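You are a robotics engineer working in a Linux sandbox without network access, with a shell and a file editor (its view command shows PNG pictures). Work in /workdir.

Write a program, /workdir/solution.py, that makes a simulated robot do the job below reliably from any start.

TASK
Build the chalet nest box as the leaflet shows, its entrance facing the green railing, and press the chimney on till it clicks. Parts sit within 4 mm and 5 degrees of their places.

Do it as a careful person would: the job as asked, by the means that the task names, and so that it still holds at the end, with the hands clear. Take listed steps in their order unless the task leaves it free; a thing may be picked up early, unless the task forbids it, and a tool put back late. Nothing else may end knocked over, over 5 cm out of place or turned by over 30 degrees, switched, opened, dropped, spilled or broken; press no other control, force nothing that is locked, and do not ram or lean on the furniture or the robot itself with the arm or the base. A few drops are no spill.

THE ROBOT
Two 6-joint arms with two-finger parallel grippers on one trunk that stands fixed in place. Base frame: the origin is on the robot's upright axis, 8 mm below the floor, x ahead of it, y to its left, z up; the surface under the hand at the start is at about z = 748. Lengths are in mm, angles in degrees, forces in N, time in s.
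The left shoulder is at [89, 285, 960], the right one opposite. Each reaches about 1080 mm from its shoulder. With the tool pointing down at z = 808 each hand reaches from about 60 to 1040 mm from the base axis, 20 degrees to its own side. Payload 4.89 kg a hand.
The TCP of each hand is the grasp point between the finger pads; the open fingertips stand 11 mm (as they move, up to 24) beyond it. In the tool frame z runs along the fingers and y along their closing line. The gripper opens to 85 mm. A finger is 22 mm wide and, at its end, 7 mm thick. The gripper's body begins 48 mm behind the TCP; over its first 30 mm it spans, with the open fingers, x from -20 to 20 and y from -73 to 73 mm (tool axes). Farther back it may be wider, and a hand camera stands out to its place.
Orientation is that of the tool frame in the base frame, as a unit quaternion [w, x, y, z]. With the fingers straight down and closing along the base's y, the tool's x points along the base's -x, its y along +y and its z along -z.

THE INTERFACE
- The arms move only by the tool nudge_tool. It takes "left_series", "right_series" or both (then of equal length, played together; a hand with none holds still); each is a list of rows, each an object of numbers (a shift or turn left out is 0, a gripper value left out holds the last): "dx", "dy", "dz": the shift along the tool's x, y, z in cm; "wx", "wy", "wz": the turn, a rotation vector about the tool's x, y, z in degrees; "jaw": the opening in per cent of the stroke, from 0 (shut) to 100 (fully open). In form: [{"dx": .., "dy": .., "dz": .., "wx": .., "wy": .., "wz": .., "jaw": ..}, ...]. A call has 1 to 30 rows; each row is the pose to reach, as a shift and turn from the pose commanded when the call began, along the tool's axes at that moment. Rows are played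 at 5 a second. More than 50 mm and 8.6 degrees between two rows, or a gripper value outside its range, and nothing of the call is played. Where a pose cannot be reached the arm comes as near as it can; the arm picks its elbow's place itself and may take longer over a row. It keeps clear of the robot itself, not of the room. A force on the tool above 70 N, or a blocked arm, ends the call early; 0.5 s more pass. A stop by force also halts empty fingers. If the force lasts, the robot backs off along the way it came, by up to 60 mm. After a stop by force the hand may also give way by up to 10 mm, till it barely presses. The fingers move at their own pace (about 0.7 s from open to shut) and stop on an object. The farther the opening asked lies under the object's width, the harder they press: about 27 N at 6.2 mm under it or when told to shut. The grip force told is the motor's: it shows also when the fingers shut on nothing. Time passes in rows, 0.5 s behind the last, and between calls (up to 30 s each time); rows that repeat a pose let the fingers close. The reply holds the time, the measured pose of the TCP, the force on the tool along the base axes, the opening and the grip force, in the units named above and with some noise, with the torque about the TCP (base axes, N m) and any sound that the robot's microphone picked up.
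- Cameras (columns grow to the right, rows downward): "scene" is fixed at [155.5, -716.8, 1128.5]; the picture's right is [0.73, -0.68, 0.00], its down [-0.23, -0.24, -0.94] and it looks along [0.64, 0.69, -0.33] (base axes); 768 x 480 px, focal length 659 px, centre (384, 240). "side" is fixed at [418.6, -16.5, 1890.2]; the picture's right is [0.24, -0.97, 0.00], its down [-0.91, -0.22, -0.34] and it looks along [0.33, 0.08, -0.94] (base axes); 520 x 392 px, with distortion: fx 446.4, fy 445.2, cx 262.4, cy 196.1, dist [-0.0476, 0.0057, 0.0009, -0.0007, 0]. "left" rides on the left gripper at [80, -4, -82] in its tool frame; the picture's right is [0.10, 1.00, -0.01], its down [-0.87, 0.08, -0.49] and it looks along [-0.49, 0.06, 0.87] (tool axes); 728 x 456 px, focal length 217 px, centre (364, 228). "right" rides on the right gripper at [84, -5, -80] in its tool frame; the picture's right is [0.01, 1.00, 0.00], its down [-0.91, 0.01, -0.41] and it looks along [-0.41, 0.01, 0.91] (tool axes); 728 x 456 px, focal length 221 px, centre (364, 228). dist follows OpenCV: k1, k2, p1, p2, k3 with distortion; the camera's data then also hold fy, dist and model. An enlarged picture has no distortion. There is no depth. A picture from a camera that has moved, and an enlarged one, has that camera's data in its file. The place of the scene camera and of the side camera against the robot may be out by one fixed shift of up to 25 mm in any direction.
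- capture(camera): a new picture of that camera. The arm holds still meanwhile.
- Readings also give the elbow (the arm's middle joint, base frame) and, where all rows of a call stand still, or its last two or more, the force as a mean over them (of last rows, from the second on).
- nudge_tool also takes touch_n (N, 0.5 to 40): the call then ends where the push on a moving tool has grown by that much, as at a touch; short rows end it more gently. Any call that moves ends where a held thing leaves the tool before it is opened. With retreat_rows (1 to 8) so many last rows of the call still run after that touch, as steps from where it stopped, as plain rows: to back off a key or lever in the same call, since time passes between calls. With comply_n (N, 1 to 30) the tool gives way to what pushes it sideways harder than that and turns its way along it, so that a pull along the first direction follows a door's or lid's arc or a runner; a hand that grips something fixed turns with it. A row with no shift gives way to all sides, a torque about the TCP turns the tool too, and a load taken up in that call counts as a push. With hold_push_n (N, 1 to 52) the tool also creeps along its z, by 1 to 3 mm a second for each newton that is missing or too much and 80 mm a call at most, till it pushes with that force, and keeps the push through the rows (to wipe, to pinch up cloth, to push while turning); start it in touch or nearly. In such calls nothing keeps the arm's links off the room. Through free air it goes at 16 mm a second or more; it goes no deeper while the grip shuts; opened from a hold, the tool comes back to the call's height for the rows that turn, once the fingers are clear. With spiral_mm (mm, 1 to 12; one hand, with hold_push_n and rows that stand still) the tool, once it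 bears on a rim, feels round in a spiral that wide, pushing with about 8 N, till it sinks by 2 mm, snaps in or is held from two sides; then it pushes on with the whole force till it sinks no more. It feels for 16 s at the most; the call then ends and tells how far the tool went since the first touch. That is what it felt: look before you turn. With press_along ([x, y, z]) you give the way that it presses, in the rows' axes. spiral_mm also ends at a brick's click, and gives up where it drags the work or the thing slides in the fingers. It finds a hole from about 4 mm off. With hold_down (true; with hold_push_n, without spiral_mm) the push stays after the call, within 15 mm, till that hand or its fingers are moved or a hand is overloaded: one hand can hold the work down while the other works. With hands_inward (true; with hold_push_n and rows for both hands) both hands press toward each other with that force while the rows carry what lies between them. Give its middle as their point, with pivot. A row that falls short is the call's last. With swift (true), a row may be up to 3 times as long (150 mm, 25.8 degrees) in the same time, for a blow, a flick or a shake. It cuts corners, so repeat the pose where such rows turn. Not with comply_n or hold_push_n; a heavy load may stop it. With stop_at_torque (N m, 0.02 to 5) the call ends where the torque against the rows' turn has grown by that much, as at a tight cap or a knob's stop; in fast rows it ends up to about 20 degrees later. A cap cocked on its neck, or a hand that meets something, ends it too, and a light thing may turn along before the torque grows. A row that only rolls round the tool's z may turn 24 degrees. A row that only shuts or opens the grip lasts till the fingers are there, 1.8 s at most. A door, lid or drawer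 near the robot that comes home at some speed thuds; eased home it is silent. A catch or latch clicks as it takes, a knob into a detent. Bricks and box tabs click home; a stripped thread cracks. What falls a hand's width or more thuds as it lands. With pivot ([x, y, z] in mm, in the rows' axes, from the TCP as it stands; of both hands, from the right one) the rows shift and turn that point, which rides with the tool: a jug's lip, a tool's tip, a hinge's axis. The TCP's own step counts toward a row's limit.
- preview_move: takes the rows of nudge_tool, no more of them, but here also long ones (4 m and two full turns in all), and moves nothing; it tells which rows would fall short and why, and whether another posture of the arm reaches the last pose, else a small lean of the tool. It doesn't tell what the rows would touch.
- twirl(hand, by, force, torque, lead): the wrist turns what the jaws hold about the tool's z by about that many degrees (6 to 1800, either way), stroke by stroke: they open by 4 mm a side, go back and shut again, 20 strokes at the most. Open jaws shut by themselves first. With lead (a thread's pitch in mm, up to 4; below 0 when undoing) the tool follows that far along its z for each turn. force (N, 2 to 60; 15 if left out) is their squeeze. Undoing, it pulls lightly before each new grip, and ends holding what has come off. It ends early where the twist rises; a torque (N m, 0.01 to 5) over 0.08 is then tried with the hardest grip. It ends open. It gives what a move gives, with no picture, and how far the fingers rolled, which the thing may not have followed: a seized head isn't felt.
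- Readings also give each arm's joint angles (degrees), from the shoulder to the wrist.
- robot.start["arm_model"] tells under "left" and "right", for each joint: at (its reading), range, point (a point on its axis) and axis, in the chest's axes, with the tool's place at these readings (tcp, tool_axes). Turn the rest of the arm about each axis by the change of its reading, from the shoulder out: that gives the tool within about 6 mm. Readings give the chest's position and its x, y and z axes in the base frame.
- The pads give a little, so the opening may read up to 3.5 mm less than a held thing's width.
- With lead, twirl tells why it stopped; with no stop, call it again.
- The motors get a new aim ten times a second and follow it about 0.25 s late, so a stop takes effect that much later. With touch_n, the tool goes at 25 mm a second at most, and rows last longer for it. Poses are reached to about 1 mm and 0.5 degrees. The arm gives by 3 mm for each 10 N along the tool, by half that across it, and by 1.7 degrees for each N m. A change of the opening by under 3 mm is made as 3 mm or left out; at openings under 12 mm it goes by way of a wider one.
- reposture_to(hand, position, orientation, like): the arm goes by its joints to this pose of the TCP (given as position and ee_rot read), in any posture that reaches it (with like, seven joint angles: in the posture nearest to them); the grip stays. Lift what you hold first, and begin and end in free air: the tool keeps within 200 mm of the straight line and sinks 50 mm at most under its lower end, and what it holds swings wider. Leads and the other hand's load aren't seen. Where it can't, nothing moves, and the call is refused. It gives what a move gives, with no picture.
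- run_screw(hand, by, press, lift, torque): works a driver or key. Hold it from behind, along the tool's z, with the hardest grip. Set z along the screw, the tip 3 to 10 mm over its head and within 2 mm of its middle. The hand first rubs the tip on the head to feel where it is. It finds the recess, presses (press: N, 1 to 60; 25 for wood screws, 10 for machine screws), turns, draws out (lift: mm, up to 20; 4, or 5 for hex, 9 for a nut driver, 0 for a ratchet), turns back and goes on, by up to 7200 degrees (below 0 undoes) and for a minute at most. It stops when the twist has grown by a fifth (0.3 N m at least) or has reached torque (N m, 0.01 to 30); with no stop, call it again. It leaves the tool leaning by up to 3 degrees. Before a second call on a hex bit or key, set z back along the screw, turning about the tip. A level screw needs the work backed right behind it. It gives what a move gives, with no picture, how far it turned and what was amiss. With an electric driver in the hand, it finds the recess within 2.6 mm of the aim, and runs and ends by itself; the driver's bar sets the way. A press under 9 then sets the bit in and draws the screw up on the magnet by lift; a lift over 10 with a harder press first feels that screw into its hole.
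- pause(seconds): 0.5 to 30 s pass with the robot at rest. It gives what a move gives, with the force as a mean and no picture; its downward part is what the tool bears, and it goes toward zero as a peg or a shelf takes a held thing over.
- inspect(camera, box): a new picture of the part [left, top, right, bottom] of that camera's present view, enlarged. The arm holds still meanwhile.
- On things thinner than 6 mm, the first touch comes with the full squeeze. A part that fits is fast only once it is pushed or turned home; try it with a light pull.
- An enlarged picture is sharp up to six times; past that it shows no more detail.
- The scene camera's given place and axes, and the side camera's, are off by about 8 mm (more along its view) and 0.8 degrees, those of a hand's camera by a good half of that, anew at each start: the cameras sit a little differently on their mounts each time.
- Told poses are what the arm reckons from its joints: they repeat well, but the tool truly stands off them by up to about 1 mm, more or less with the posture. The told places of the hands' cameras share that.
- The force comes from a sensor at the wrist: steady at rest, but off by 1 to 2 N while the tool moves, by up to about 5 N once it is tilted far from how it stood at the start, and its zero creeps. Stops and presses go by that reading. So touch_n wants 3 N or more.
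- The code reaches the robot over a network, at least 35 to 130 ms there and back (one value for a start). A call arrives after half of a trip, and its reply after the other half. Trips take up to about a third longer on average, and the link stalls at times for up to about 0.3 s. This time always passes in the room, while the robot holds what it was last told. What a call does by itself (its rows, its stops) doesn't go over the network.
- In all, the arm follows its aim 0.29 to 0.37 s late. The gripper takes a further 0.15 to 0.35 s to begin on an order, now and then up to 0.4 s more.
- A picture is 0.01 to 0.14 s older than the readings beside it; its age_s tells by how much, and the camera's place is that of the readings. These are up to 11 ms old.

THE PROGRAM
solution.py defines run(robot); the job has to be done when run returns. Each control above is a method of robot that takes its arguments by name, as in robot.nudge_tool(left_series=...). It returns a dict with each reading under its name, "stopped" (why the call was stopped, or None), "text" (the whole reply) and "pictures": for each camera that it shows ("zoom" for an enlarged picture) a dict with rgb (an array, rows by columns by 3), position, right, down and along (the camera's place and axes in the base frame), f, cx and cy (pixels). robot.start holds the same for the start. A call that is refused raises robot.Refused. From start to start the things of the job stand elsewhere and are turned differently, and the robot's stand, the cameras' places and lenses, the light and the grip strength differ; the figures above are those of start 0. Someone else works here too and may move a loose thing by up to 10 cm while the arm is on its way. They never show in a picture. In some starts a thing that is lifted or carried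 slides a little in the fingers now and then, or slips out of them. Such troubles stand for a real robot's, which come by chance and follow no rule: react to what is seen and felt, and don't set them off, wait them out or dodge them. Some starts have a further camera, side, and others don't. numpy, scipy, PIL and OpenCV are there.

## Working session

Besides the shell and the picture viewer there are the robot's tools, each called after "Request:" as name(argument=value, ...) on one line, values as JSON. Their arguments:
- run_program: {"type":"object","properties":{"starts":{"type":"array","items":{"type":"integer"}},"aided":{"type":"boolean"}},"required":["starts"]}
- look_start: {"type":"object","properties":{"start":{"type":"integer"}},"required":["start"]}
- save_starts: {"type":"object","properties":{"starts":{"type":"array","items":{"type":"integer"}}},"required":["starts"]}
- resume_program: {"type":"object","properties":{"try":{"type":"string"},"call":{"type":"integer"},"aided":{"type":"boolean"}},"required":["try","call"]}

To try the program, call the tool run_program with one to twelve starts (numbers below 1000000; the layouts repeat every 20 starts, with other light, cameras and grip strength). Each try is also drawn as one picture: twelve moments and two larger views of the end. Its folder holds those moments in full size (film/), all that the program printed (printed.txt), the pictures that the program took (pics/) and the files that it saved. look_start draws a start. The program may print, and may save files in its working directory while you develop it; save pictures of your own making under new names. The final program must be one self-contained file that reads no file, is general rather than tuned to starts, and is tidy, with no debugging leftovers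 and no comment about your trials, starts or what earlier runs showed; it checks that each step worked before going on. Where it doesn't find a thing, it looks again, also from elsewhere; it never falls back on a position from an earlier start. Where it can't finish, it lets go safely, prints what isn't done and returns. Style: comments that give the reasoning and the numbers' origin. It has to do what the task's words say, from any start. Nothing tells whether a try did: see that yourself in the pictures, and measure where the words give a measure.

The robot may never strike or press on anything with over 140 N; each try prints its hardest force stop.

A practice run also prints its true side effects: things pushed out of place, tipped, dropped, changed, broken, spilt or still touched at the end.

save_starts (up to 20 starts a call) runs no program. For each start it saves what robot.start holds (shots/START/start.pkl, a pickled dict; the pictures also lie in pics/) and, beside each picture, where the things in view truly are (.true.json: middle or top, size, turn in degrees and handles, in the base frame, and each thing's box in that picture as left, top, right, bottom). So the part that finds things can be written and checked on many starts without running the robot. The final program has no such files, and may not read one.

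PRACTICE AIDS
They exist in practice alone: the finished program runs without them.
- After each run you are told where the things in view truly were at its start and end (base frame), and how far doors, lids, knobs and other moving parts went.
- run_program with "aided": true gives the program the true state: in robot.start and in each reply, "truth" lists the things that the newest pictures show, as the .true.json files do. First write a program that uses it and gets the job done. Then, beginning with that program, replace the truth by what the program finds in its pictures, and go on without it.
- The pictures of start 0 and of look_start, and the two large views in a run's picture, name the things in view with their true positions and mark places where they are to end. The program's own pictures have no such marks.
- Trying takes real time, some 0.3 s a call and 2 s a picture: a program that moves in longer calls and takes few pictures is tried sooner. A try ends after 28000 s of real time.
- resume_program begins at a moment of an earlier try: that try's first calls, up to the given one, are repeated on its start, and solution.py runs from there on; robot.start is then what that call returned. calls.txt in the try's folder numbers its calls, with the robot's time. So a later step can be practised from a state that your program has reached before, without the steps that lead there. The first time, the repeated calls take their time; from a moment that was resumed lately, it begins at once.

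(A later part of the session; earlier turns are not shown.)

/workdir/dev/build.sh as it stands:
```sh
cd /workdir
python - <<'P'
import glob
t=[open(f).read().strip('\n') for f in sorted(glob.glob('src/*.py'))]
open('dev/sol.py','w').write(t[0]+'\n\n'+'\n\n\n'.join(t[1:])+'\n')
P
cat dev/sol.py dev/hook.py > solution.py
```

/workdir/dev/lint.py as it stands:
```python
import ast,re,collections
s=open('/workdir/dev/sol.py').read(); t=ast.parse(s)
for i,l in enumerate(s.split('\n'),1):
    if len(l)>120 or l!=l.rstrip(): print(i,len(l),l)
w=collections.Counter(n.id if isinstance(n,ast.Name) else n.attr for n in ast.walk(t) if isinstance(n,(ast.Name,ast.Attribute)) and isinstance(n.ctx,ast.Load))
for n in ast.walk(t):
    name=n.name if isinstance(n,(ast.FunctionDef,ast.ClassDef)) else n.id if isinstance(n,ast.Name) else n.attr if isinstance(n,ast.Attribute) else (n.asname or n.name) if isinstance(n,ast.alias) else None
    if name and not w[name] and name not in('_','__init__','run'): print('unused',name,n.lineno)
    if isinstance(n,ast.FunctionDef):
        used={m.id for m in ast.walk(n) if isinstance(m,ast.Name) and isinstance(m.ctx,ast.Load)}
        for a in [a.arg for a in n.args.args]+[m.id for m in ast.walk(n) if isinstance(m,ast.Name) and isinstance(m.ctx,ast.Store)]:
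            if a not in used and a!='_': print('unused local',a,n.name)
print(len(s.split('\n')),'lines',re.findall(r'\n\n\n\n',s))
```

Request:
run_program(starts=[252,253,254,255,256,257,258,259,263,264,269,271], aided=true)

```text
start 252: the program ran to its end; ended at 587 s after 417 calls; force stops 0; side effects: none; picture: runs/049_start252/film.png
truly, at the start (base frame, mm): nest box floor middle [617.0, 7.0, 760.0], turned -59.0 degrees; long log middle [633.0, 199.0, 754.0], turned 4.0 degrees; long log middle [856.0, -141.0, 754.0], turned 92.0 degrees; short log middle [610.0, 281.0, 754.0], turned 1.0 degrees; short log middle [952.0, -265.0, 754.0], turned 106.0 degrees; long log middle [721.0, -175.0, 754.0], turned -139.0 degrees; long log middle [568.0, 344.0, 754.0], turned 3.0 degrees; short log middle [842.0, 30.0, 754.0], turned -57.0 degrees; short log middle [826.0, 438.0, 754.0], turned 123.0 degrees; long log middle [898.0, -184.0, 754.0], turned 87.0 degrees; long log middle [820.0, 230.0, 754.0], turned -96.0 degrees; entrance gable middle [660.0, 244.0, 764.0], turned -173.0 degrees; plain gable middle [615.0, 395.0, 764.0], turned -172.0 degrees; ridge beam middle [729.0, -249.0, 756.0], turned -168.0 degrees; roof board middle [559.0, 533.0, 745.0], turned -25.0 degrees; roof board middle [805.0, -418.0, 745.0], turned -124.0 degrees
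truly, at the end (base frame, mm): nest box floor middle [617.0, 7.0, 760.0], turned -59.0 degrees; long log middle [602.0, 61.0, 859.0], turned 32.0 degrees; long log middle [659.0, -32.0, 819.0], turned 31.0 degrees; short log middle [688.0, 49.0, 839.0], turned -59.0 degrees; short log middle [573.0, -21.0, 839.0], turned 121.0 degrees; long log middle [658.0, -32.0, 780.0], turned -149.0 degrees; long log middle [602.0, 61.0, 819.0], turned 31.0 degrees; short log middle [688.0, 49.0, 799.0], turned -59.0 degrees; short log middle [573.0, -21.0, 799.0], turned 121.0 degrees; long log middle [659.0, -32.0, 859.0], turned 32.0 degrees; long log middle [602.0, 61.0, 780.0], turned -149.0 degrees; entrance gable middle [573.0, -21.0, 889.0], turned 121.0 degrees; plain gable middle [688.0, 49.0, 889.0], turned 122.0 degrees; ridge beam middle [631.0, 14.0, 927.0], turned -149.0 degrees; roof board middle [597.0, 69.0, 892.0], turned 122.0 degrees; roof board middle [665.0, -41.0, 892.0], turned -58.0 degrees

start 253: the program ran to its end; ended at 600 s after 463 calls; force stops 0; side effects: none; picture: runs/049_start253/film.png
truly, at the start (base frame, mm): nest box floor middle [615.0, 64.0, 760.0], turned -88.0 degrees; long log middle [584.0, 209.0, 754.0], turned 177.0 degrees; long log middle [528.0, 388.0, 754.0], turned -176.0 degrees; short log middle [485.0, 283.0, 754.0], turned -2.0 degrees; short log middle [610.0, -122.0, 754.0], turned 10.0 degrees; long log middle [554.0, 312.0, 754.0], turned -5.0 degrees; long log middle [565.0, -308.0, 754.0], turned 99.0 degrees; short log middle [623.0, -167.0, 754.0], turned -2.0 degrees; short log middle [616.0, -67.0, 754.0], turned 5.0 degrees; long log middle [795.0, -95.0, 754.0], turned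 -84.0 degrees; long log middle [548.0, 483.0, 754.0], turned -4.0 degrees; entrance gable middle [728.0, -138.0, 764.0], turned -84.0 degrees; plain gable middle [578.0, 437.0, 764.0], turned -6.0 degrees; ridge beam middle [704.0, 370.0, 756.0], turned -109.0 degrees; roof board middle [659.0, 614.0, 745.0], turned 120.0 degrees; roof board middle [698.0, -393.0, 745.0], turned -12.0 degrees
truly, at the end (base frame, mm): nest box floor middle [615.0, 64.0, 760.0], turned -88.0 degrees; long log middle [629.0, 119.0, 780.0], turned -179.0 degrees; long log middle [628.0, 119.0, 819.0], turned -179.0 degrees; short log middle [697.0, 65.0, 839.0], turned -89.0 degrees; short log middle [562.0, 62.0, 839.0], turned 92.0 degrees; long log middle [631.0, 9.0, 859.0], turned 1.0 degrees; long log middle [631.0, 10.0, 780.0], turned -179.0 degrees; short log middle [562.0, 62.0, 799.0], turned 91.0 degrees; short log middle [697.0, 65.0, 799.0], turned 91.0 degrees; long log middle [631.0, 9.0, 819.0], turned -179.0 degrees; long log middle [629.0, 119.0, 859.0], turned 1.0 degrees; entrance gable middle [562.0, 63.0, 889.0], turned -89.0 degrees; plain gable middle [698.0, 66.0, 889.0], turned -89.0 degrees; ridge beam middle [630.0, 65.0, 927.0], turned -179.0 degrees; roof board middle [629.0, 129.0, 892.0], turned 91.0 degrees; roof board middle [633.0, -1.0, 892.0], turned -89.0 degrees

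start 254: the program ran to its end; ended at 654 s after 475 calls; force stops 0; side effects: none; picture: runs/049_start254/film.png
truly, at the start (base frame, mm): nest box floor middle [765.0, 0.0, 772.0], turned -172.0 degrees; long log middle [577.0, 178.0, 766.0], turned -167.0 degrees; long log middle [605.0, 67.0, 766.0], turned -75.0 degrees; short log middle [930.0, -337.0, 766.0], turned 30.0 degrees; short log middle [709.0, -216.0, 766.0], turned 19.0 degrees; long log middle [689.0, -174.0, 766.0], turned -169.0 degrees; long log middle [666.0, 279.0, 766.0], turned 0.0 degrees; short log middle [674.0, -515.0, 766.0], turned -28.0 degrees; short log middle [612.0, 231.0, 766.0], turned 7.0 degrees; long log middle [887.0, -222.0, 766.0], turned 94.0 degrees; long log middle [436.0, 362.0, 766.0], turned 17.0 degrees; entrance gable middle [817.0, -209.0, 776.0], turned -100.0 degrees; plain gable middle [650.0, 321.0, 776.0], turned -173.0 degrees; ridge beam middle [904.0, 353.0, 769.0], turned -168.0 degrees; roof board middle [796.0, 486.0, 758.0], turned 111.0 degrees; roof board middle [660.0, -381.0, 758.0], turned -89.0 degrees
truly, at the end (base frame, mm): nest box floor middle [765.0, 0.0, 772.0], turned -172.0 degrees; long log middle [713.0, -22.0, 870.0], turned 98.0 degrees; long log middle [820.0, -7.0, 831.0], turned -82.0 degrees; short log middle [776.0, -81.0, 811.0], turned 8.0 degrees; short log middle [776.0, -80.0, 850.0], turned 8.0 degrees; long log middle [820.0, -7.0, 792.0], turned -82.0 degrees; long log middle [820.0, -7.0, 870.0], turned 98.0 degrees; short log middle [757.0, 51.0, 811.0], turned 8.0 degrees; short log middle [757.0, 51.0, 850.0], turned 8.0 degrees; long log middle [714.0, -22.0, 831.0], turned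 98.0 degrees; long log middle [713.0, -22.0, 792.0], turned -82.0 degrees; entrance gable middle [757.0, 52.0, 899.0], turned -172.0 degrees; plain gable middle [777.0, -80.0, 899.0], turned -171.0 degrees; ridge beam middle [767.0, -14.0, 937.0], turned 99.0 degrees; roof board middle [704.0, -23.0, 902.0], turned -171.0 degrees; roof board middle [830.0, -5.0, 902.0], turned 9.0 degrees

start 255: the program ran to its end; ended at 609 s after 423 calls; force stops 0; side effects: none; picture: runs/049_start255/film.png
truly, at the start (base frame, mm): nest box floor middle [750.0, 88.0, 768.0], turned -101.0 degrees; long log middle [732.0, 233.0, 762.0], turned -2.0 degrees; long log middle [807.0, -140.0, 762.0], turned -111.0 degrees; short log middle [728.0, -74.0, 762.0], turned 13.0 degrees; short log middle [1032.0, 366.0, 762.0], turned 64.0 degrees; long log middle [801.0, 323.0, 762.0], turned -5.0 degrees; long log middle [814.0, 494.0, 762.0], turned -167.0 degrees; short log middle [579.0, -42.0, 762.0], turned -158.0 degrees; short log middle [721.0, -253.0, 762.0], turned -69.0 degrees; long log middle [726.0, 381.0, 762.0], turned 168.0 degrees; long log middle [859.0, -113.0, 762.0], turned 73.0 degrees; entrance gable middle [733.0, 294.0, 772.0], turned -12.0 degrees; plain gable middle [890.0, -142.0, 772.0], turned -101.0 degrees; ridge beam middle [938.0, 322.0, 764.0], turned -86.0 degrees; roof board middle [915.0, 599.0, 753.0], turned -111.0 degrees; roof board middle [556.0, -321.0, 753.0], turned 172.0 degrees
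truly, at the end (base frame, mm): nest box floor middle [750.0, 88.0, 768.0], turned -101.0 degrees; long log middle [775.0, 139.0, 788.0], turned -12.0 degrees; long log middle [753.0, 32.0, 828.0], turned 169.0 degrees; short log middle [698.0, 99.0, 847.0], turned -102.0 degrees; short log middle [831.0, 72.0, 847.0], turned -102.0 degrees; long log middle [754.0, 32.0, 867.0], turned -11.0 degrees; long log middle [776.0, 139.0, 828.0], turned 169.0 degrees; short log middle [831.0, 72.0, 807.0], turned 78.0 degrees; short log middle [698.0, 99.0, 807.0], turned 78.0 degrees; long log middle [754.0, 32.0, 788.0], turned 168.0 degrees; long log middle [776.0, 139.0, 867.0], turned -11.0 degrees; entrance gable middle [698.0, 98.0, 897.0], turned -101.0 degrees; plain gable middle [832.0, 72.0, 897.0], turned -101.0 degrees; ridge beam middle [765.0, 85.0, 936.0], turned -11.0 degrees; roof board middle [777.0, 149.0, 900.0], turned 79.0 degrees; roof board middle [751.0, 21.0, 900.0], turned -101.0 degrees

start 256: the program ran to its end; ended at 655 s after 462 calls; force stops 0; side effects: none; picture: runs/049_start256/film.png
truly, at the start (base frame, mm): nest box floor middle [695.0, -21.0, 762.0], turned -103.0 degrees; long log middle [740.0, 93.0, 756.0], turned -9.0 degrees; long log middle [840.0, -75.0, 756.0], turned 89.0 degrees; short log middle [692.0, -166.0, 756.0], turned -22.0 degrees; short log middle [905.0, 207.0, 756.0], turned 99.0 degrees; long log middle [645.0, -328.0, 756.0], turned 6.0 degrees; long log middle [855.0, 207.0, 756.0], turned -89.0 degrees; short log middle [712.0, 161.0, 756.0], turned -12.0 degrees; short log middle [720.0, 197.0, 756.0], turned -10.0 degrees; long log middle [791.0, -264.0, 756.0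], turned -97.0 degrees; long log middle [682.0, -406.0, 756.0], turned 157.0 degrees; entrance gable middle [824.0, -305.0, 766.0], turned 82.0 degrees; plain gable middle [739.0, 321.0, 766.0], turned -34.0 degrees; ridge beam middle [613.0, -237.0, 758.0], turned -24.0 degrees; roof board middle [872.0, 428.0, 747.0], turned -79.0 degrees; roof board middle [853.0, -494.0, 747.0], turned 135.0 degrees
truly, at the end (base frame, mm): nest box floor middle [695.0, -21.0, 762.0], turned -103.0 degrees; long log middle [722.0, 27.0, 820.0], turned -14.0 degrees; long log middle [697.0, -76.0, 820.0], turned -14.0 degrees; short log middle [773.0, -40.0, 800.0], turned 76.0 degrees; short log middle [645.0, -9.0, 800.0], turned 76.0 degrees; long log middle [722.0, 28.0, 781.0], turned -13.0 degrees; long log middle [696.0, -76.0, 858.0], turned -13.0 degrees; short log middle [773.0, -41.0, 839.0], turned -104.0 degrees; short log middle [645.0, -10.0, 839.0], turned -104.0 degrees; long log middle [721.0, 27.0, 858.0], turned 167.0 degrees; long log middle [697.0, -76.0, 781.0], turned 167.0 degrees; entrance gable middle [645.0, -9.0, 887.0], turned 76.0 degrees; plain gable middle [773.0, -40.0, 887.0], turned 76.0 degrees; ridge beam middle [710.0, -24.0, 924.0], turned -14.0 degrees; roof board middle [725.0, 37.0, 890.0], turned 77.0 degrees; roof board middle [695.0, -86.0, 890.0], turned -103.0 degrees

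start 257: the program ran to its end; ended at 627 s after 430 calls; force stops 0; side effects: none; picture: runs/049_start257/film.png
truly, at the start (base frame, mm): nest box floor middle [762.0, 1.0, 756.0], turned -85.0 degrees; long log middle [628.0, 135.0, 750.0], turned -14.0 degrees; long log middle [746.0, -281.0, 750.0], turned 4.0 degrees; short log middle [666.0, 277.0, 750.0], turned 2.0 degrees; short log middle [667.0, 223.0, 750.0], turned -5.0 degrees; long log middle [594.0, 351.0, 750.0], turned -7.0 degrees; long log middle [854.0, -249.0, 750.0], turned -74.0 degrees; short log middle [741.0, -344.0, 750.0], turned -165.0 degrees; short log middle [595.0, 187.0, 750.0], turned -2.0 degrees; long log middle [879.0, -213.0, 750.0], turned -76.0 degrees; long log middle [722.0, -217.0, 750.0], turned 176.0 degrees; entrance gable middle [678.0, -126.0, 760.0], turned -6.0 degrees; plain gable middle [643.0, 398.0, 760.0], turned -169.0 degrees; ridge beam middle [788.0, 272.0, 753.0], turned 88.0 degrees; roof board middle [745.0, 550.0, 742.0], turned -70.0 degrees; roof board middle [707.0, -455.0, 742.0], turned 114.0 degrees
truly, at the end (base frame, mm): nest box floor middle [762.0, 1.0, 756.0], turned -85.0 degrees; long log middle [772.0, 54.0, 775.0], turned 4.0 degrees; long log middle [780.0, -50.0, 775.0], turned 4.0 degrees; short log middle [841.0, 7.0, 794.0], turned -85.0 degrees; short log middle [841.0, 7.0, 832.0], turned -86.0 degrees; long log middle [772.0, 54.0, 813.0], turned 4.0 degrees; long log middle [772.0, 54.0, 851.0], turned 4.0 degrees; short log middle [711.0, -3.0, 794.0], turned -85.0 degrees; short log middle [712.0, -3.0, 832.0], turned -86.0 degrees; long log middle [780.0, -50.0, 851.0], turned 4.0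 degrees; long log middle [781.0, -51.0, 813.0], turned -176.0 degrees; entrance gable middle [711.0, -3.0, 880.0], turned 94.0 degrees; plain gable middle [841.0, 7.0, 880.0], turned 94.0 degrees; ridge beam middle [776.0, 2.0, 917.0], turned 4.0 degrees; roof board middle [781.0, -60.0, 883.0], turned -86.0 degrees; roof board middle [772.0, 64.0, 883.0], turned 94.0 degrees

start 258: the program ran to its end; ended at 583 s after 432 calls; force stops 0; side effects: none; picture: runs/049_start258/film.png
truly, at the start (base frame, mm): nest box floor middle [566.0, 119.0, 759.0], turned -167.0 degrees; long log middle [706.0, -114.0, 753.0], turned -107.0 degrees; long log middle [886.0, -168.0, 753.0], turned -144.0 degrees; short log middle [591.0, 276.0, 753.0], turned 11.0 degrees; short log middle [597.0, 442.0, 753.0], turned 171.0 degrees; long log middle [780.0, -77.0, 753.0], turned 87.0 degrees; long log middle [590.0, 357.0, 753.0], turned 2.0 degrees; short log middle [565.0, -157.0, 753.0], turned -15.0 degrees; short log middle [522.0, 389.0, 753.0], turned 9.0 degrees; long log middle [567.0, -64.0, 753.0], turned -175.0 degrees; long log middle [756.0, 410.0, 753.0], turned -107.0 degrees; entrance gable middle [734.0, 184.0, 763.0], turned -93.0 degrees; plain gable middle [509.0, -223.0, 763.0], turned -174.0 degrees; ridge beam middle [456.0, 489.0, 755.0], turned 6.0 degrees; roof board middle [700.0, 577.0, 744.0], turned -80.0 degrees; roof board middle [604.0, -348.0, 744.0], turned 23.0 degrees
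truly, at the end (base frame, mm): nest box floor middle [566.0, 119.0, 759.0], turned -167.0 degrees; long log middle [515.0, 93.0, 859.0], turned -76.0 degrees; long log middle [623.0, 118.0, 819.0], turned -77.0 degrees; short log middle [584.0, 39.0, 838.0], turned 13.0 degrees; short log middle [585.0, 39.0, 799.0], turned -167.0 degrees; long log middle [622.0, 118.0, 859.0], turned 104.0 degrees; long log middle [623.0, 118.0, 779.0], turned -77.0 degrees; short log middle [553.0, 172.0, 838.0], turned 13.0 degrees; short log middle [553.0, 171.0, 799.0], turned 13.0 degrees; long log middle [515.0, 93.0, 819.0], turned 103.0 degrees; long log middle [516.0, 93.0, 779.0], turned 103.0 degrees; entrance gable middle [553.0, 172.0, 888.0], turned 14.0 degrees; plain gable middle [585.0, 39.0, 888.0], turned -167.0 degrees; ridge beam middle [569.0, 106.0, 927.0], turned -77.0 degrees; roof board middle [632.0, 121.0, 891.0], turned 14.0 degrees; roof board middle [506.0, 90.0, 891.0], turned -166.0 degrees

start 259: the program ran to its end; ended at 613 s after 433 calls; force stops 0; side effects: none; picture: runs/049_start259/film.png
truly, at the start (base frame, mm): nest box floor middle [620.0, -85.0, 769.0], turned -179.0 degrees; long log middle [855.0, 242.0, 762.0], turned 52.0 degrees; long log middle [646.0, -278.0, 762.0], turned 2.0 degrees; short log middle [689.0, 66.0, 762.0], turned 175.0 degrees; short log middle [790.0, -215.0, 762.0], turned -96.0 degrees; long log middle [855.0, -223.0, 762.0], turned -101.0 degrees; long log middle [660.0, -243.0, 762.0], turned -176.0 degrees; short log middle [613.0, 219.0, 762.0], turned 13.0 degrees; short log middle [623.0, 165.0, 762.0], turned -168.0 degrees; long log middle [620.0, -316.0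, 762.0], turned -3.0 degrees; long log middle [684.0, 280.0, 762.0], turned -12.0 degrees; entrance gable middle [640.0, 109.0, 773.0], turned -4.0 degrees; plain gable middle [954.0, -504.0, 773.0], turned -20.0 degrees; ridge beam middle [850.0, -7.0, 765.0], turned -103.0 degrees; roof board middle [700.0, 423.0, 753.0], turned 7.0 degrees; roof board middle [576.0, -475.0, 753.0], turned 148.0 degrees
truly, at the end (base frame, mm): nest box floor middle [620.0, -85.0, 769.0], turned -179.0 degrees; long log middle [563.0, -102.0, 832.0], turned -88.0 degrees; long log middle [563.0, -102.0, 873.0], turned 92.0 degrees; short log middle [623.0, -172.0, 853.0], turned -178.0 degrees; short log middle [622.0, -172.0, 811.0], turned -178.0 degrees; long log middle [563.0, -102.0, 790.0], turned -88.0 degrees; long log middle [678.0, -99.0, 873.0], turned -88.0 degrees; short log middle [618.0, -29.0, 811.0], turned 2.0 degrees; short log middle [619.0, -29.0, 853.0], turned -178.0 degrees; long log middle [678.0, -99.0, 832.0], turned 92.0 degrees; long log middle [678.0, -99.0, 790.0], turned -88.0 degrees; entrance gable middle [619.0, -29.0, 905.0], turned 2.0 degrees; plain gable middle [622.0, -172.0, 905.0], turned 2.0 degrees; ridge beam middle [621.0, -100.0, 945.0], turned -89.0 degrees; roof board middle [552.0, -103.0, 908.0], turned -179.0 degrees; roof board middle [689.0, -99.0, 908.0], turned 1.0 degrees

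start 263: the program ran to its end; ended at 563 s after 409 calls; force stops 0; side effects: none; picture: runs/049_start263/film.png
truly, at the start (base frame, mm): nest box floor middle [745.0, 118.0, 772.0], turned -74.0 degrees; long log middle [849.0, -56.0, 766.0], turned -75.0 degrees; long log middle [900.0, -43.0, 766.0], turned -63.0 degrees; short log middle [590.0, 479.0, 766.0], turned -163.0 degrees; short log middle [562.0, 239.0, 766.0], turned -166.0 degrees; long log middle [683.0, 362.0, 766.0], turned 23.0 degrees; long log middle [695.0, -162.0, 766.0], turned 35.0 degrees; short log middle [799.0, 590.0, 766.0], turned -97.0 degrees; short log middle [929.0, -255.0, 766.0], turned 129.0 degrees; long log middle [714.0, -83.0, 766.0], turned 28.0 degrees; long log middle [627.0, 303.0, 766.0], turned 15.0 degrees; entrance gable middle [697.0, -28.0, 776.0], turned -174.0 degrees; plain gable middle [597.0, 434.0, 776.0], turned 25.0 degrees; ridge beam middle [800.0, 349.0, 768.0], turned -101.0 degrees; roof board middle [507.0, 596.0, 758.0], turned 122.0 degrees; roof board middle [684.0, -278.0, 758.0], turned -57.0 degrees
truly, at the end (base frame, mm): nest box floor middle [745.0, 118.0, 772.0], turned -74.0 degrees; long log middle [772.0, 72.0, 866.0], turned -164.0 degrees; long log middle [743.0, 172.0, 866.0], turned -164.0 degrees; short log middle [820.0, 140.0, 847.0], turned -74.0 degrees; short log middle [696.0, 104.0, 809.0], turned 106.0 degrees; long log middle [772.0, 72.0, 791.0], turned 16.0 degrees; long log middle [772.0, 72.0, 828.0], turned 16.0 degrees; short log middle [820.0, 140.0, 809.0], turned 106.0 degrees; short log middle [696.0, 105.0, 847.0], turned -74.0 degrees; long log middle [743.0, 172.0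, 828.0], turned 16.0 degrees; long log middle [743.0, 172.0, 791.0], turned 16.0 degrees; entrance gable middle [696.0, 104.0, 894.0], turned 106.0 degrees; plain gable middle [820.0, 140.0, 894.0], turned -74.0 degrees; ridge beam middle [758.0, 122.0, 930.0], turned -164.0 degrees; roof board middle [741.0, 181.0, 897.0], turned 106.0 degrees; roof board middle [775.0, 63.0, 897.0], turned -74.0 degrees

start 264: the program ran to its end; ended at 560 s after 426 calls; force stops 0; side effects: none; picture: runs/049_start264/film.png
truly, at the start (base frame, mm): nest box floor middle [594.0, 20.0, 763.0], turned 170.0 degrees; long log middle [721.0, -211.0, 756.0], turned -83.0 degrees; long log middle [845.0, 201.0, 756.0], turned 85.0 degrees; short log middle [768.0, -84.0, 756.0], turned -25.0 degrees; short log middle [623.0, 177.0, 756.0], turned -16.0 degrees; long log middle [637.0, 251.0, 756.0], turned -13.0 degrees; long log middle [697.0, 291.0, 756.0], turned -16.0 degrees; short log middle [596.0, -159.0, 756.0], turned -2.0 degrees; short log middle [800.0, -436.0, 756.0], turned -27.0 degrees; long log middle [663.0, 374.0, 756.0], turned -18.0 degrees; long log middle [809.0, 431.0, 756.0], turned -1.0 degrees; entrance gable middle [773.0, -194.0, 767.0], turned -94.0 degrees; plain gable middle [479.0, -268.0, 767.0], turned -27.0 degrees; ridge beam middle [809.0, 261.0, 759.0], turned -101.0 degrees; roof board middle [558.0, 488.0, 747.0], turned -83.0 degrees; roof board middle [582.0, -430.0, 747.0], turned -54.0 degrees
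truly, at the end (base frame, mm): nest box floor middle [594.0, 20.0, 763.0], turned 170.0 degrees; long log middle [648.0, -5.0, 865.0], turned -100.0 degrees; long log middle [537.0, 15.0, 865.0], turned 80.0 degrees; short log middle [605.0, 73.0, 845.0], turned -10.0 degrees; short log middle [580.0, -64.0, 845.0], turned -10.0 degrees; long log middle [648.0, -5.0, 824.0], turned -100.0 degrees; long log middle [537.0, 15.0, 824.0], turned -100.0 degrees; short log middle [579.0, -64.0, 804.0], turned -10.0 degrees; short log middle [604.0, 74.0, 804.0], turned -10.0 degrees; long log middle [647.0, -5.0, 783.0], turned -100.0 degrees; long log middle [536.0, 15.0, 783.0], turned -100.0 degrees; entrance gable middle [605.0, 73.0, 896.0], turned 170.0 degrees; plain gable middle [580.0, -64.0, 896.0], turned -10.0 degrees; ridge beam middle [593.0, 5.0, 936.0], turned 80.0 degrees; roof board middle [527.0, 17.0, 899.0], turned 170.0 degrees; roof board middle [659.0, -7.0, 899.0], turned -10.0 degrees

start 269: the program ran to its end; ended at 590 s after 450 calls; force stops 0; side effects: none; picture: runs/049_start269/film.png
truly, at the start (base frame, mm): nest box floor middle [804.0, 100.0, 769.0], turned -65.0 degrees; long log middle [621.0, 205.0, 763.0], turned -131.0 degrees; long log middle [784.0, 347.0, 763.0], turned 89.0 degrees; short log middle [605.0, -3.0, 763.0], turned -10.0 degrees; short log middle [552.0, 288.0, 763.0], turned 26.0 degrees; long log middle [666.0, -80.0, 763.0], turned 2.0 degrees; long log middle [729.0, 405.0, 763.0], turned 95.0 degrees; short log middle [687.0, -161.0, 763.0], turned 5.0 degrees; short log middle [583.0, 454.0, 763.0], turned -172.0 degrees; long log middle [593.0, 356.0, 763.0], turned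 19.0 degrees; long log middle [978.0, -127.0, 763.0], turned -61.0 degrees; entrance gable middle [806.0, -151.0, 773.0], turned -61.0 degrees; plain gable middle [678.0, -218.0, 773.0], turned -162.0 degrees; ridge beam middle [846.0, 354.0, 766.0], turned 87.0 degrees; roof board middle [759.0, 615.0, 755.0], turned -125.0 degrees; roof board middle [710.0, -376.0, 755.0], turned -45.0 degrees
truly, at the end (base frame, mm): nest box floor middle [804.0, 100.0, 769.0], turned -65.0 degrees; long log middle [796.0, 152.0, 825.0], turned -155.0 degrees; long log middle [839.0, 59.0, 825.0], turned 25.0 degrees; short log middle [759.0, 79.0, 844.0], turned -65.0 degrees; short log middle [875.0, 132.0, 806.0], turned -65.0 degrees; long log middle [840.0, 59.0, 863.0], turned 25.0 degrees; long log middle [839.0, 59.0, 788.0], turned 25.0 degrees; short log middle [876.0, 133.0, 844.0], turned 115.0 degrees; short log middle [759.0, 79.0, 806.0], turned 115.0 degrees; long log middle [795.0, 153.0, 788.0], turned 25.0 degrees; long log middle [796.0, 152.0, 863.0], turned 25.0 degrees; entrance gable middle [760.0, 79.0, 891.0], turned -65.0 degrees; plain gable middle [876.0, 133.0, 891.0], turned 115.0 degrees; ridge beam middle [818.0, 106.0, 927.0], turned 25.0 degrees; roof board middle [791.0, 161.0, 894.0], turned 115.0 degrees; roof board middle [843.0, 50.0, 894.0], turned -65.0 degrees

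start 271: the program ran to its end; ended at 548 s after 417 calls; force stops 0; side effects: none; picture: runs/049_start271/film.png
truly, at the start (base frame, mm): nest box floor middle [734.0, 41.0, 771.0], turned 7.0 degrees; long log middle [544.0, 11.0, 765.0], turned 56.0 degrees; long log middle [660.0, 230.0, 765.0], turned 5.0 degrees; short log middle [642.0, 433.0, 765.0], turned 178.0 degrees; short log middle [787.0, 282.0, 765.0], turned 88.0 degrees; long log middle [633.0, 269.0, 765.0], turned 7.0 degrees; long log middle [792.0, -200.0, 765.0], turned -72.0 degrees; short log middle [889.0, -195.0, 765.0], turned -79.0 degrees; short log middle [617.0, -257.0, 765.0], turned -9.0 degrees; long log middle [653.0, 377.0, 765.0], turned -4.0 degrees; long log middle [1033.0, -180.0, 765.0], turned 16.0 degrees; entrance gable middle [839.0, -163.0, 775.0], turned -72.0 degrees; plain gable middle [620.0, 172.0, 775.0], turned 19.0 degrees; ridge beam middle [575.0, 315.0, 767.0], turned 6.0 degrees; roof board middle [616.0, 537.0, 755.0], turned -98.0 degrees; roof board middle [666.0, -399.0, 755.0], turned 105.0 degrees
truly, at the end (base frame, mm): nest box floor middle [734.0, 41.0, 771.0], turned 7.0 degrees; long log middle [790.0, 64.0, 834.0], turned -83.0 degrees; long log middle [676.0, 50.0, 834.0], turned -83.0 degrees; short log middle [724.0, 127.0, 813.0], turned -173.0 degrees; short log middle [742.0, -14.0, 854.0], turned -173.0 degrees; long log middle [676.0, 49.0, 792.0], turned -83.0 degrees; long log middle [676.0, 50.0, 875.0], turned -83.0 degrees; short log middle [724.0, 128.0, 855.0], turned -173.0 degrees; short log middle [742.0, -14.0, 813.0], turned 7.0 degrees; long log middle [790.0, 63.0, 792.0], turned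 -83.0 degrees; long log middle [790.0, 64.0, 875.0], turned 97.0 degrees; entrance gable middle [741.0, -13.0, 907.0], turned 7.0 degrees; plain gable middle [724.0, 128.0, 907.0], turned 7.0 degrees; ridge beam middle [733.0, 57.0, 947.0], turned -83.0 degrees; roof board middle [800.0, 65.0, 910.0], turned 7.0 degrees; roof board middle [664.0, 50.0, 910.0], turned -173.0 degrees
```

```bash
cd /workdir && N=6 python dev/sm.py 049 | cut -c1-170
```

```text
== 049_start252 scale 0.99 min sight 0.78 meas 0.66 box 0.50 conf 0.67 downs 16 maxcost 50 snap BUILT
== 049_start253 scale 0.996 min sight 0.76 meas 0.63 box 0.52 conf 0.73 downs 21 maxcost 43 snap BUILT
   ...
   [340] sight False 0.05 0.05
   [342] the roof board was not to be had where it had been
   [350] stock: missing [] new [roof board, [695., 557., 745.], [-0., -0., 1.], 0.86] gone []
   [409] chimney [882.6 rim 12 12 12 13
== 049_start254 scale 0.977 min sight 0.69 meas 0.60 box 0.46 conf 0.74 downs 22 maxcost 1001 snap BUILT
   [76] long log rim 9
   [330] ridge beam rim 8 8 6 6 4
   [375] PICK roof board [660.2 -380.5 757.4] right cost 1001
   [383] SET_ASIDE
== 049_start255 scale 0.998 min sight 0.74 meas 0.60 box 0.46 conf 0.77 downs 17 maxcost 95 snap BUILT
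   [325] ridge beam rim 8
== 049_start256 scale 0.967 min sight 0.64 meas 0.68 box 0.38 conf 0.69 downs 18 maxcost 50 snap BUILT
   ...
   [255] PICK long log [791.1 -263.2 755.6] right cost 40
   [263] the long log slipped out of the fingers
   [272] stock: missing [] new [long log, [792., -256., 756.], [-0., 0., 1.], 0.80] gone []
   [354] ridge beam rim 7 8
== 049_start257 scale 0.954 min sight 0.70 meas 0.67 box 0.56 conf 0.79 downs 17 maxcost 114 snap BUILT
   [396] chimney [962.8 rim 11
== 049_start258 scale 0.999 min sight 0.76 meas 0.60 box 0.46 conf 0.75 downs 19 maxcost 64 snap BUILT
   [321] ridge beam rim 8 8 8
== 049_start259 scale 1.046 min sight 0.76 meas 0.61 box 0.47 conf 0.73 downs 18 maxcost 77 snap BUILT
   [146] long log rim 9
   [334] ridge beam rim 5
== 049_start263 scale 0.943 min sight 0.58 meas 0.61 box 0.46 conf 0.73 downs 16 maxcost 197 snap BUILT
== 049_start264 scale 1.026 min sight 0.74 meas 0.61 box 0.46 conf 0.73 downs 18 maxcost 59 snap BUILT
   [315] ridge beam rim 4 7
== 049_start269 scale 0.939 min sight 0.72 meas 0.56 box 0.50 conf 0.72 downs 20 maxcost 121 snap BUILT
   [323] ridge beam rim 4 7 8 6
== 049_start271 scale 1.045 min sight 0.53 meas 0.57 box 0.47 conf 0.70 downs 17 maxcost 102 snap BUILT
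   [318] ridge beam rim 9
```

```bash
cd /workdir && sh dev/build.sh && cp dev/sol.py solution.py && python dev/lint.py; python -m pyflakes solution.py 2>&1 | head; sed -n 1,32p solution.py; grep -n -i -E "open\(|truth|pickle|imwrite|debug|TODO|trial[s ]|earlier|start [0-9]|runs? (show|gave)|print\(" solution.py | cut -c1-150; ls runs/049_start252 runs/049_start252/film | tr '\n' ' '
```

```text
2387 lines []
python3.13: No module named pyflakes
"""Build the chalet nest box as its leaflet shows, and press its chimney on till it clicks.

The hand cameras first look over the table from many sides.  These pictures calibrate the
cameras and tell the table's height, the kit's size and the place of every part.  Each part is
then taken, measured in the fingers against the box, lowered into its joint by feel, and looked
at in its place.  Whatever goes wrong - a part moved, slid or dropped - raises Trouble; the
robot then looks round that spot and goes on from what it sees.
"""

import contextlib
import functools
import itertools
import re
from collections import namedtuple

import cv2
import numpy as np
from numpy.linalg import inv as inverse
from scipy.optimize import linear_sum_assignment
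from scipy.sparse.csgraph import dijkstra
from scipy.spatial.distance import cdist
from scipy.spatial.transform import Rotation

# ======================================================================================
# Poses: 4 x 4 matrices, lengths in mm, angles in degrees
# ======================================================================================

UP = np.array([0.0, 0.0, 1.0])
HANDS = ("left", "right")
SIDE = {"left": 1, "right": -1}


542:        """The summed merit of the edges near each row of offsets (trials x points, mm)."""
570:    trials = lattice(*[np.arange(-int(span / step), int(span / step) + 1) * step
572:    score = sum(found.votes(trials @ rate.T.astype(np.float32), tolerance) for found, rate in zip(edges, rates))
573:    return trials[np.argmax(score * (1 - 0.01 * np.square(trials / spans).sum(1)))]
597:        # The grid is as fine as about 4000 trials allow.
976:    trials = [(support(body, views, known), body, views)
979:    while trials and wanted:
980:        trials.sort(key=lambda trial: -trial[0])
981:        rough = [trial for trial in trials[:6 if fallen else 1] if trial[1] not in refitted and trial[0] > SURE / 2]
982:        score, body, views = (rough or trials)[0]
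983:        trials = [trial for trial in trials if trial[1] is not body]
989:            trials.append((score, body, views))
1004:            trials = [(credit(one, views, known + found) if near(one, body) else score, one, views)
1005:                      for score, one, views in trials if not overlap(one, body)]
2358:                print(f"{trouble}; going on from there")
2381:        print("The nest box is built, and its chimney has clicked.")
2384:        print(f"Not finished: {trouble}. Still to do: {', '.join(left) or 'pressing the chimney home'}.")
runs/049_start252: calls.txt film film.png log.txt pics printed.txt solution.py states.pkl  runs/049_start252/film: 00_0s.png 01_26s.png 02_57s.png 03_97s.png 04_125s.png 05_161s.png 06_204s.png 07_255s.png 08_316s.png 09_394s.png 10_486s.png 11_587s.png 
```

```bash
cd /workdir && sed -i 's/(trials x points, mm)/(motions x points, mm)/; s/as about 4000 trials allow/as about 4000 motions allow/' src/30_vision.py && sh dev/build.sh && cp dev/sol.py solution.py && python dev/lint.py && md5sum solution.py
```

```text
2387 lines []
67d1b51473f6a5082cedb3f0cd752da2  solution.py
```

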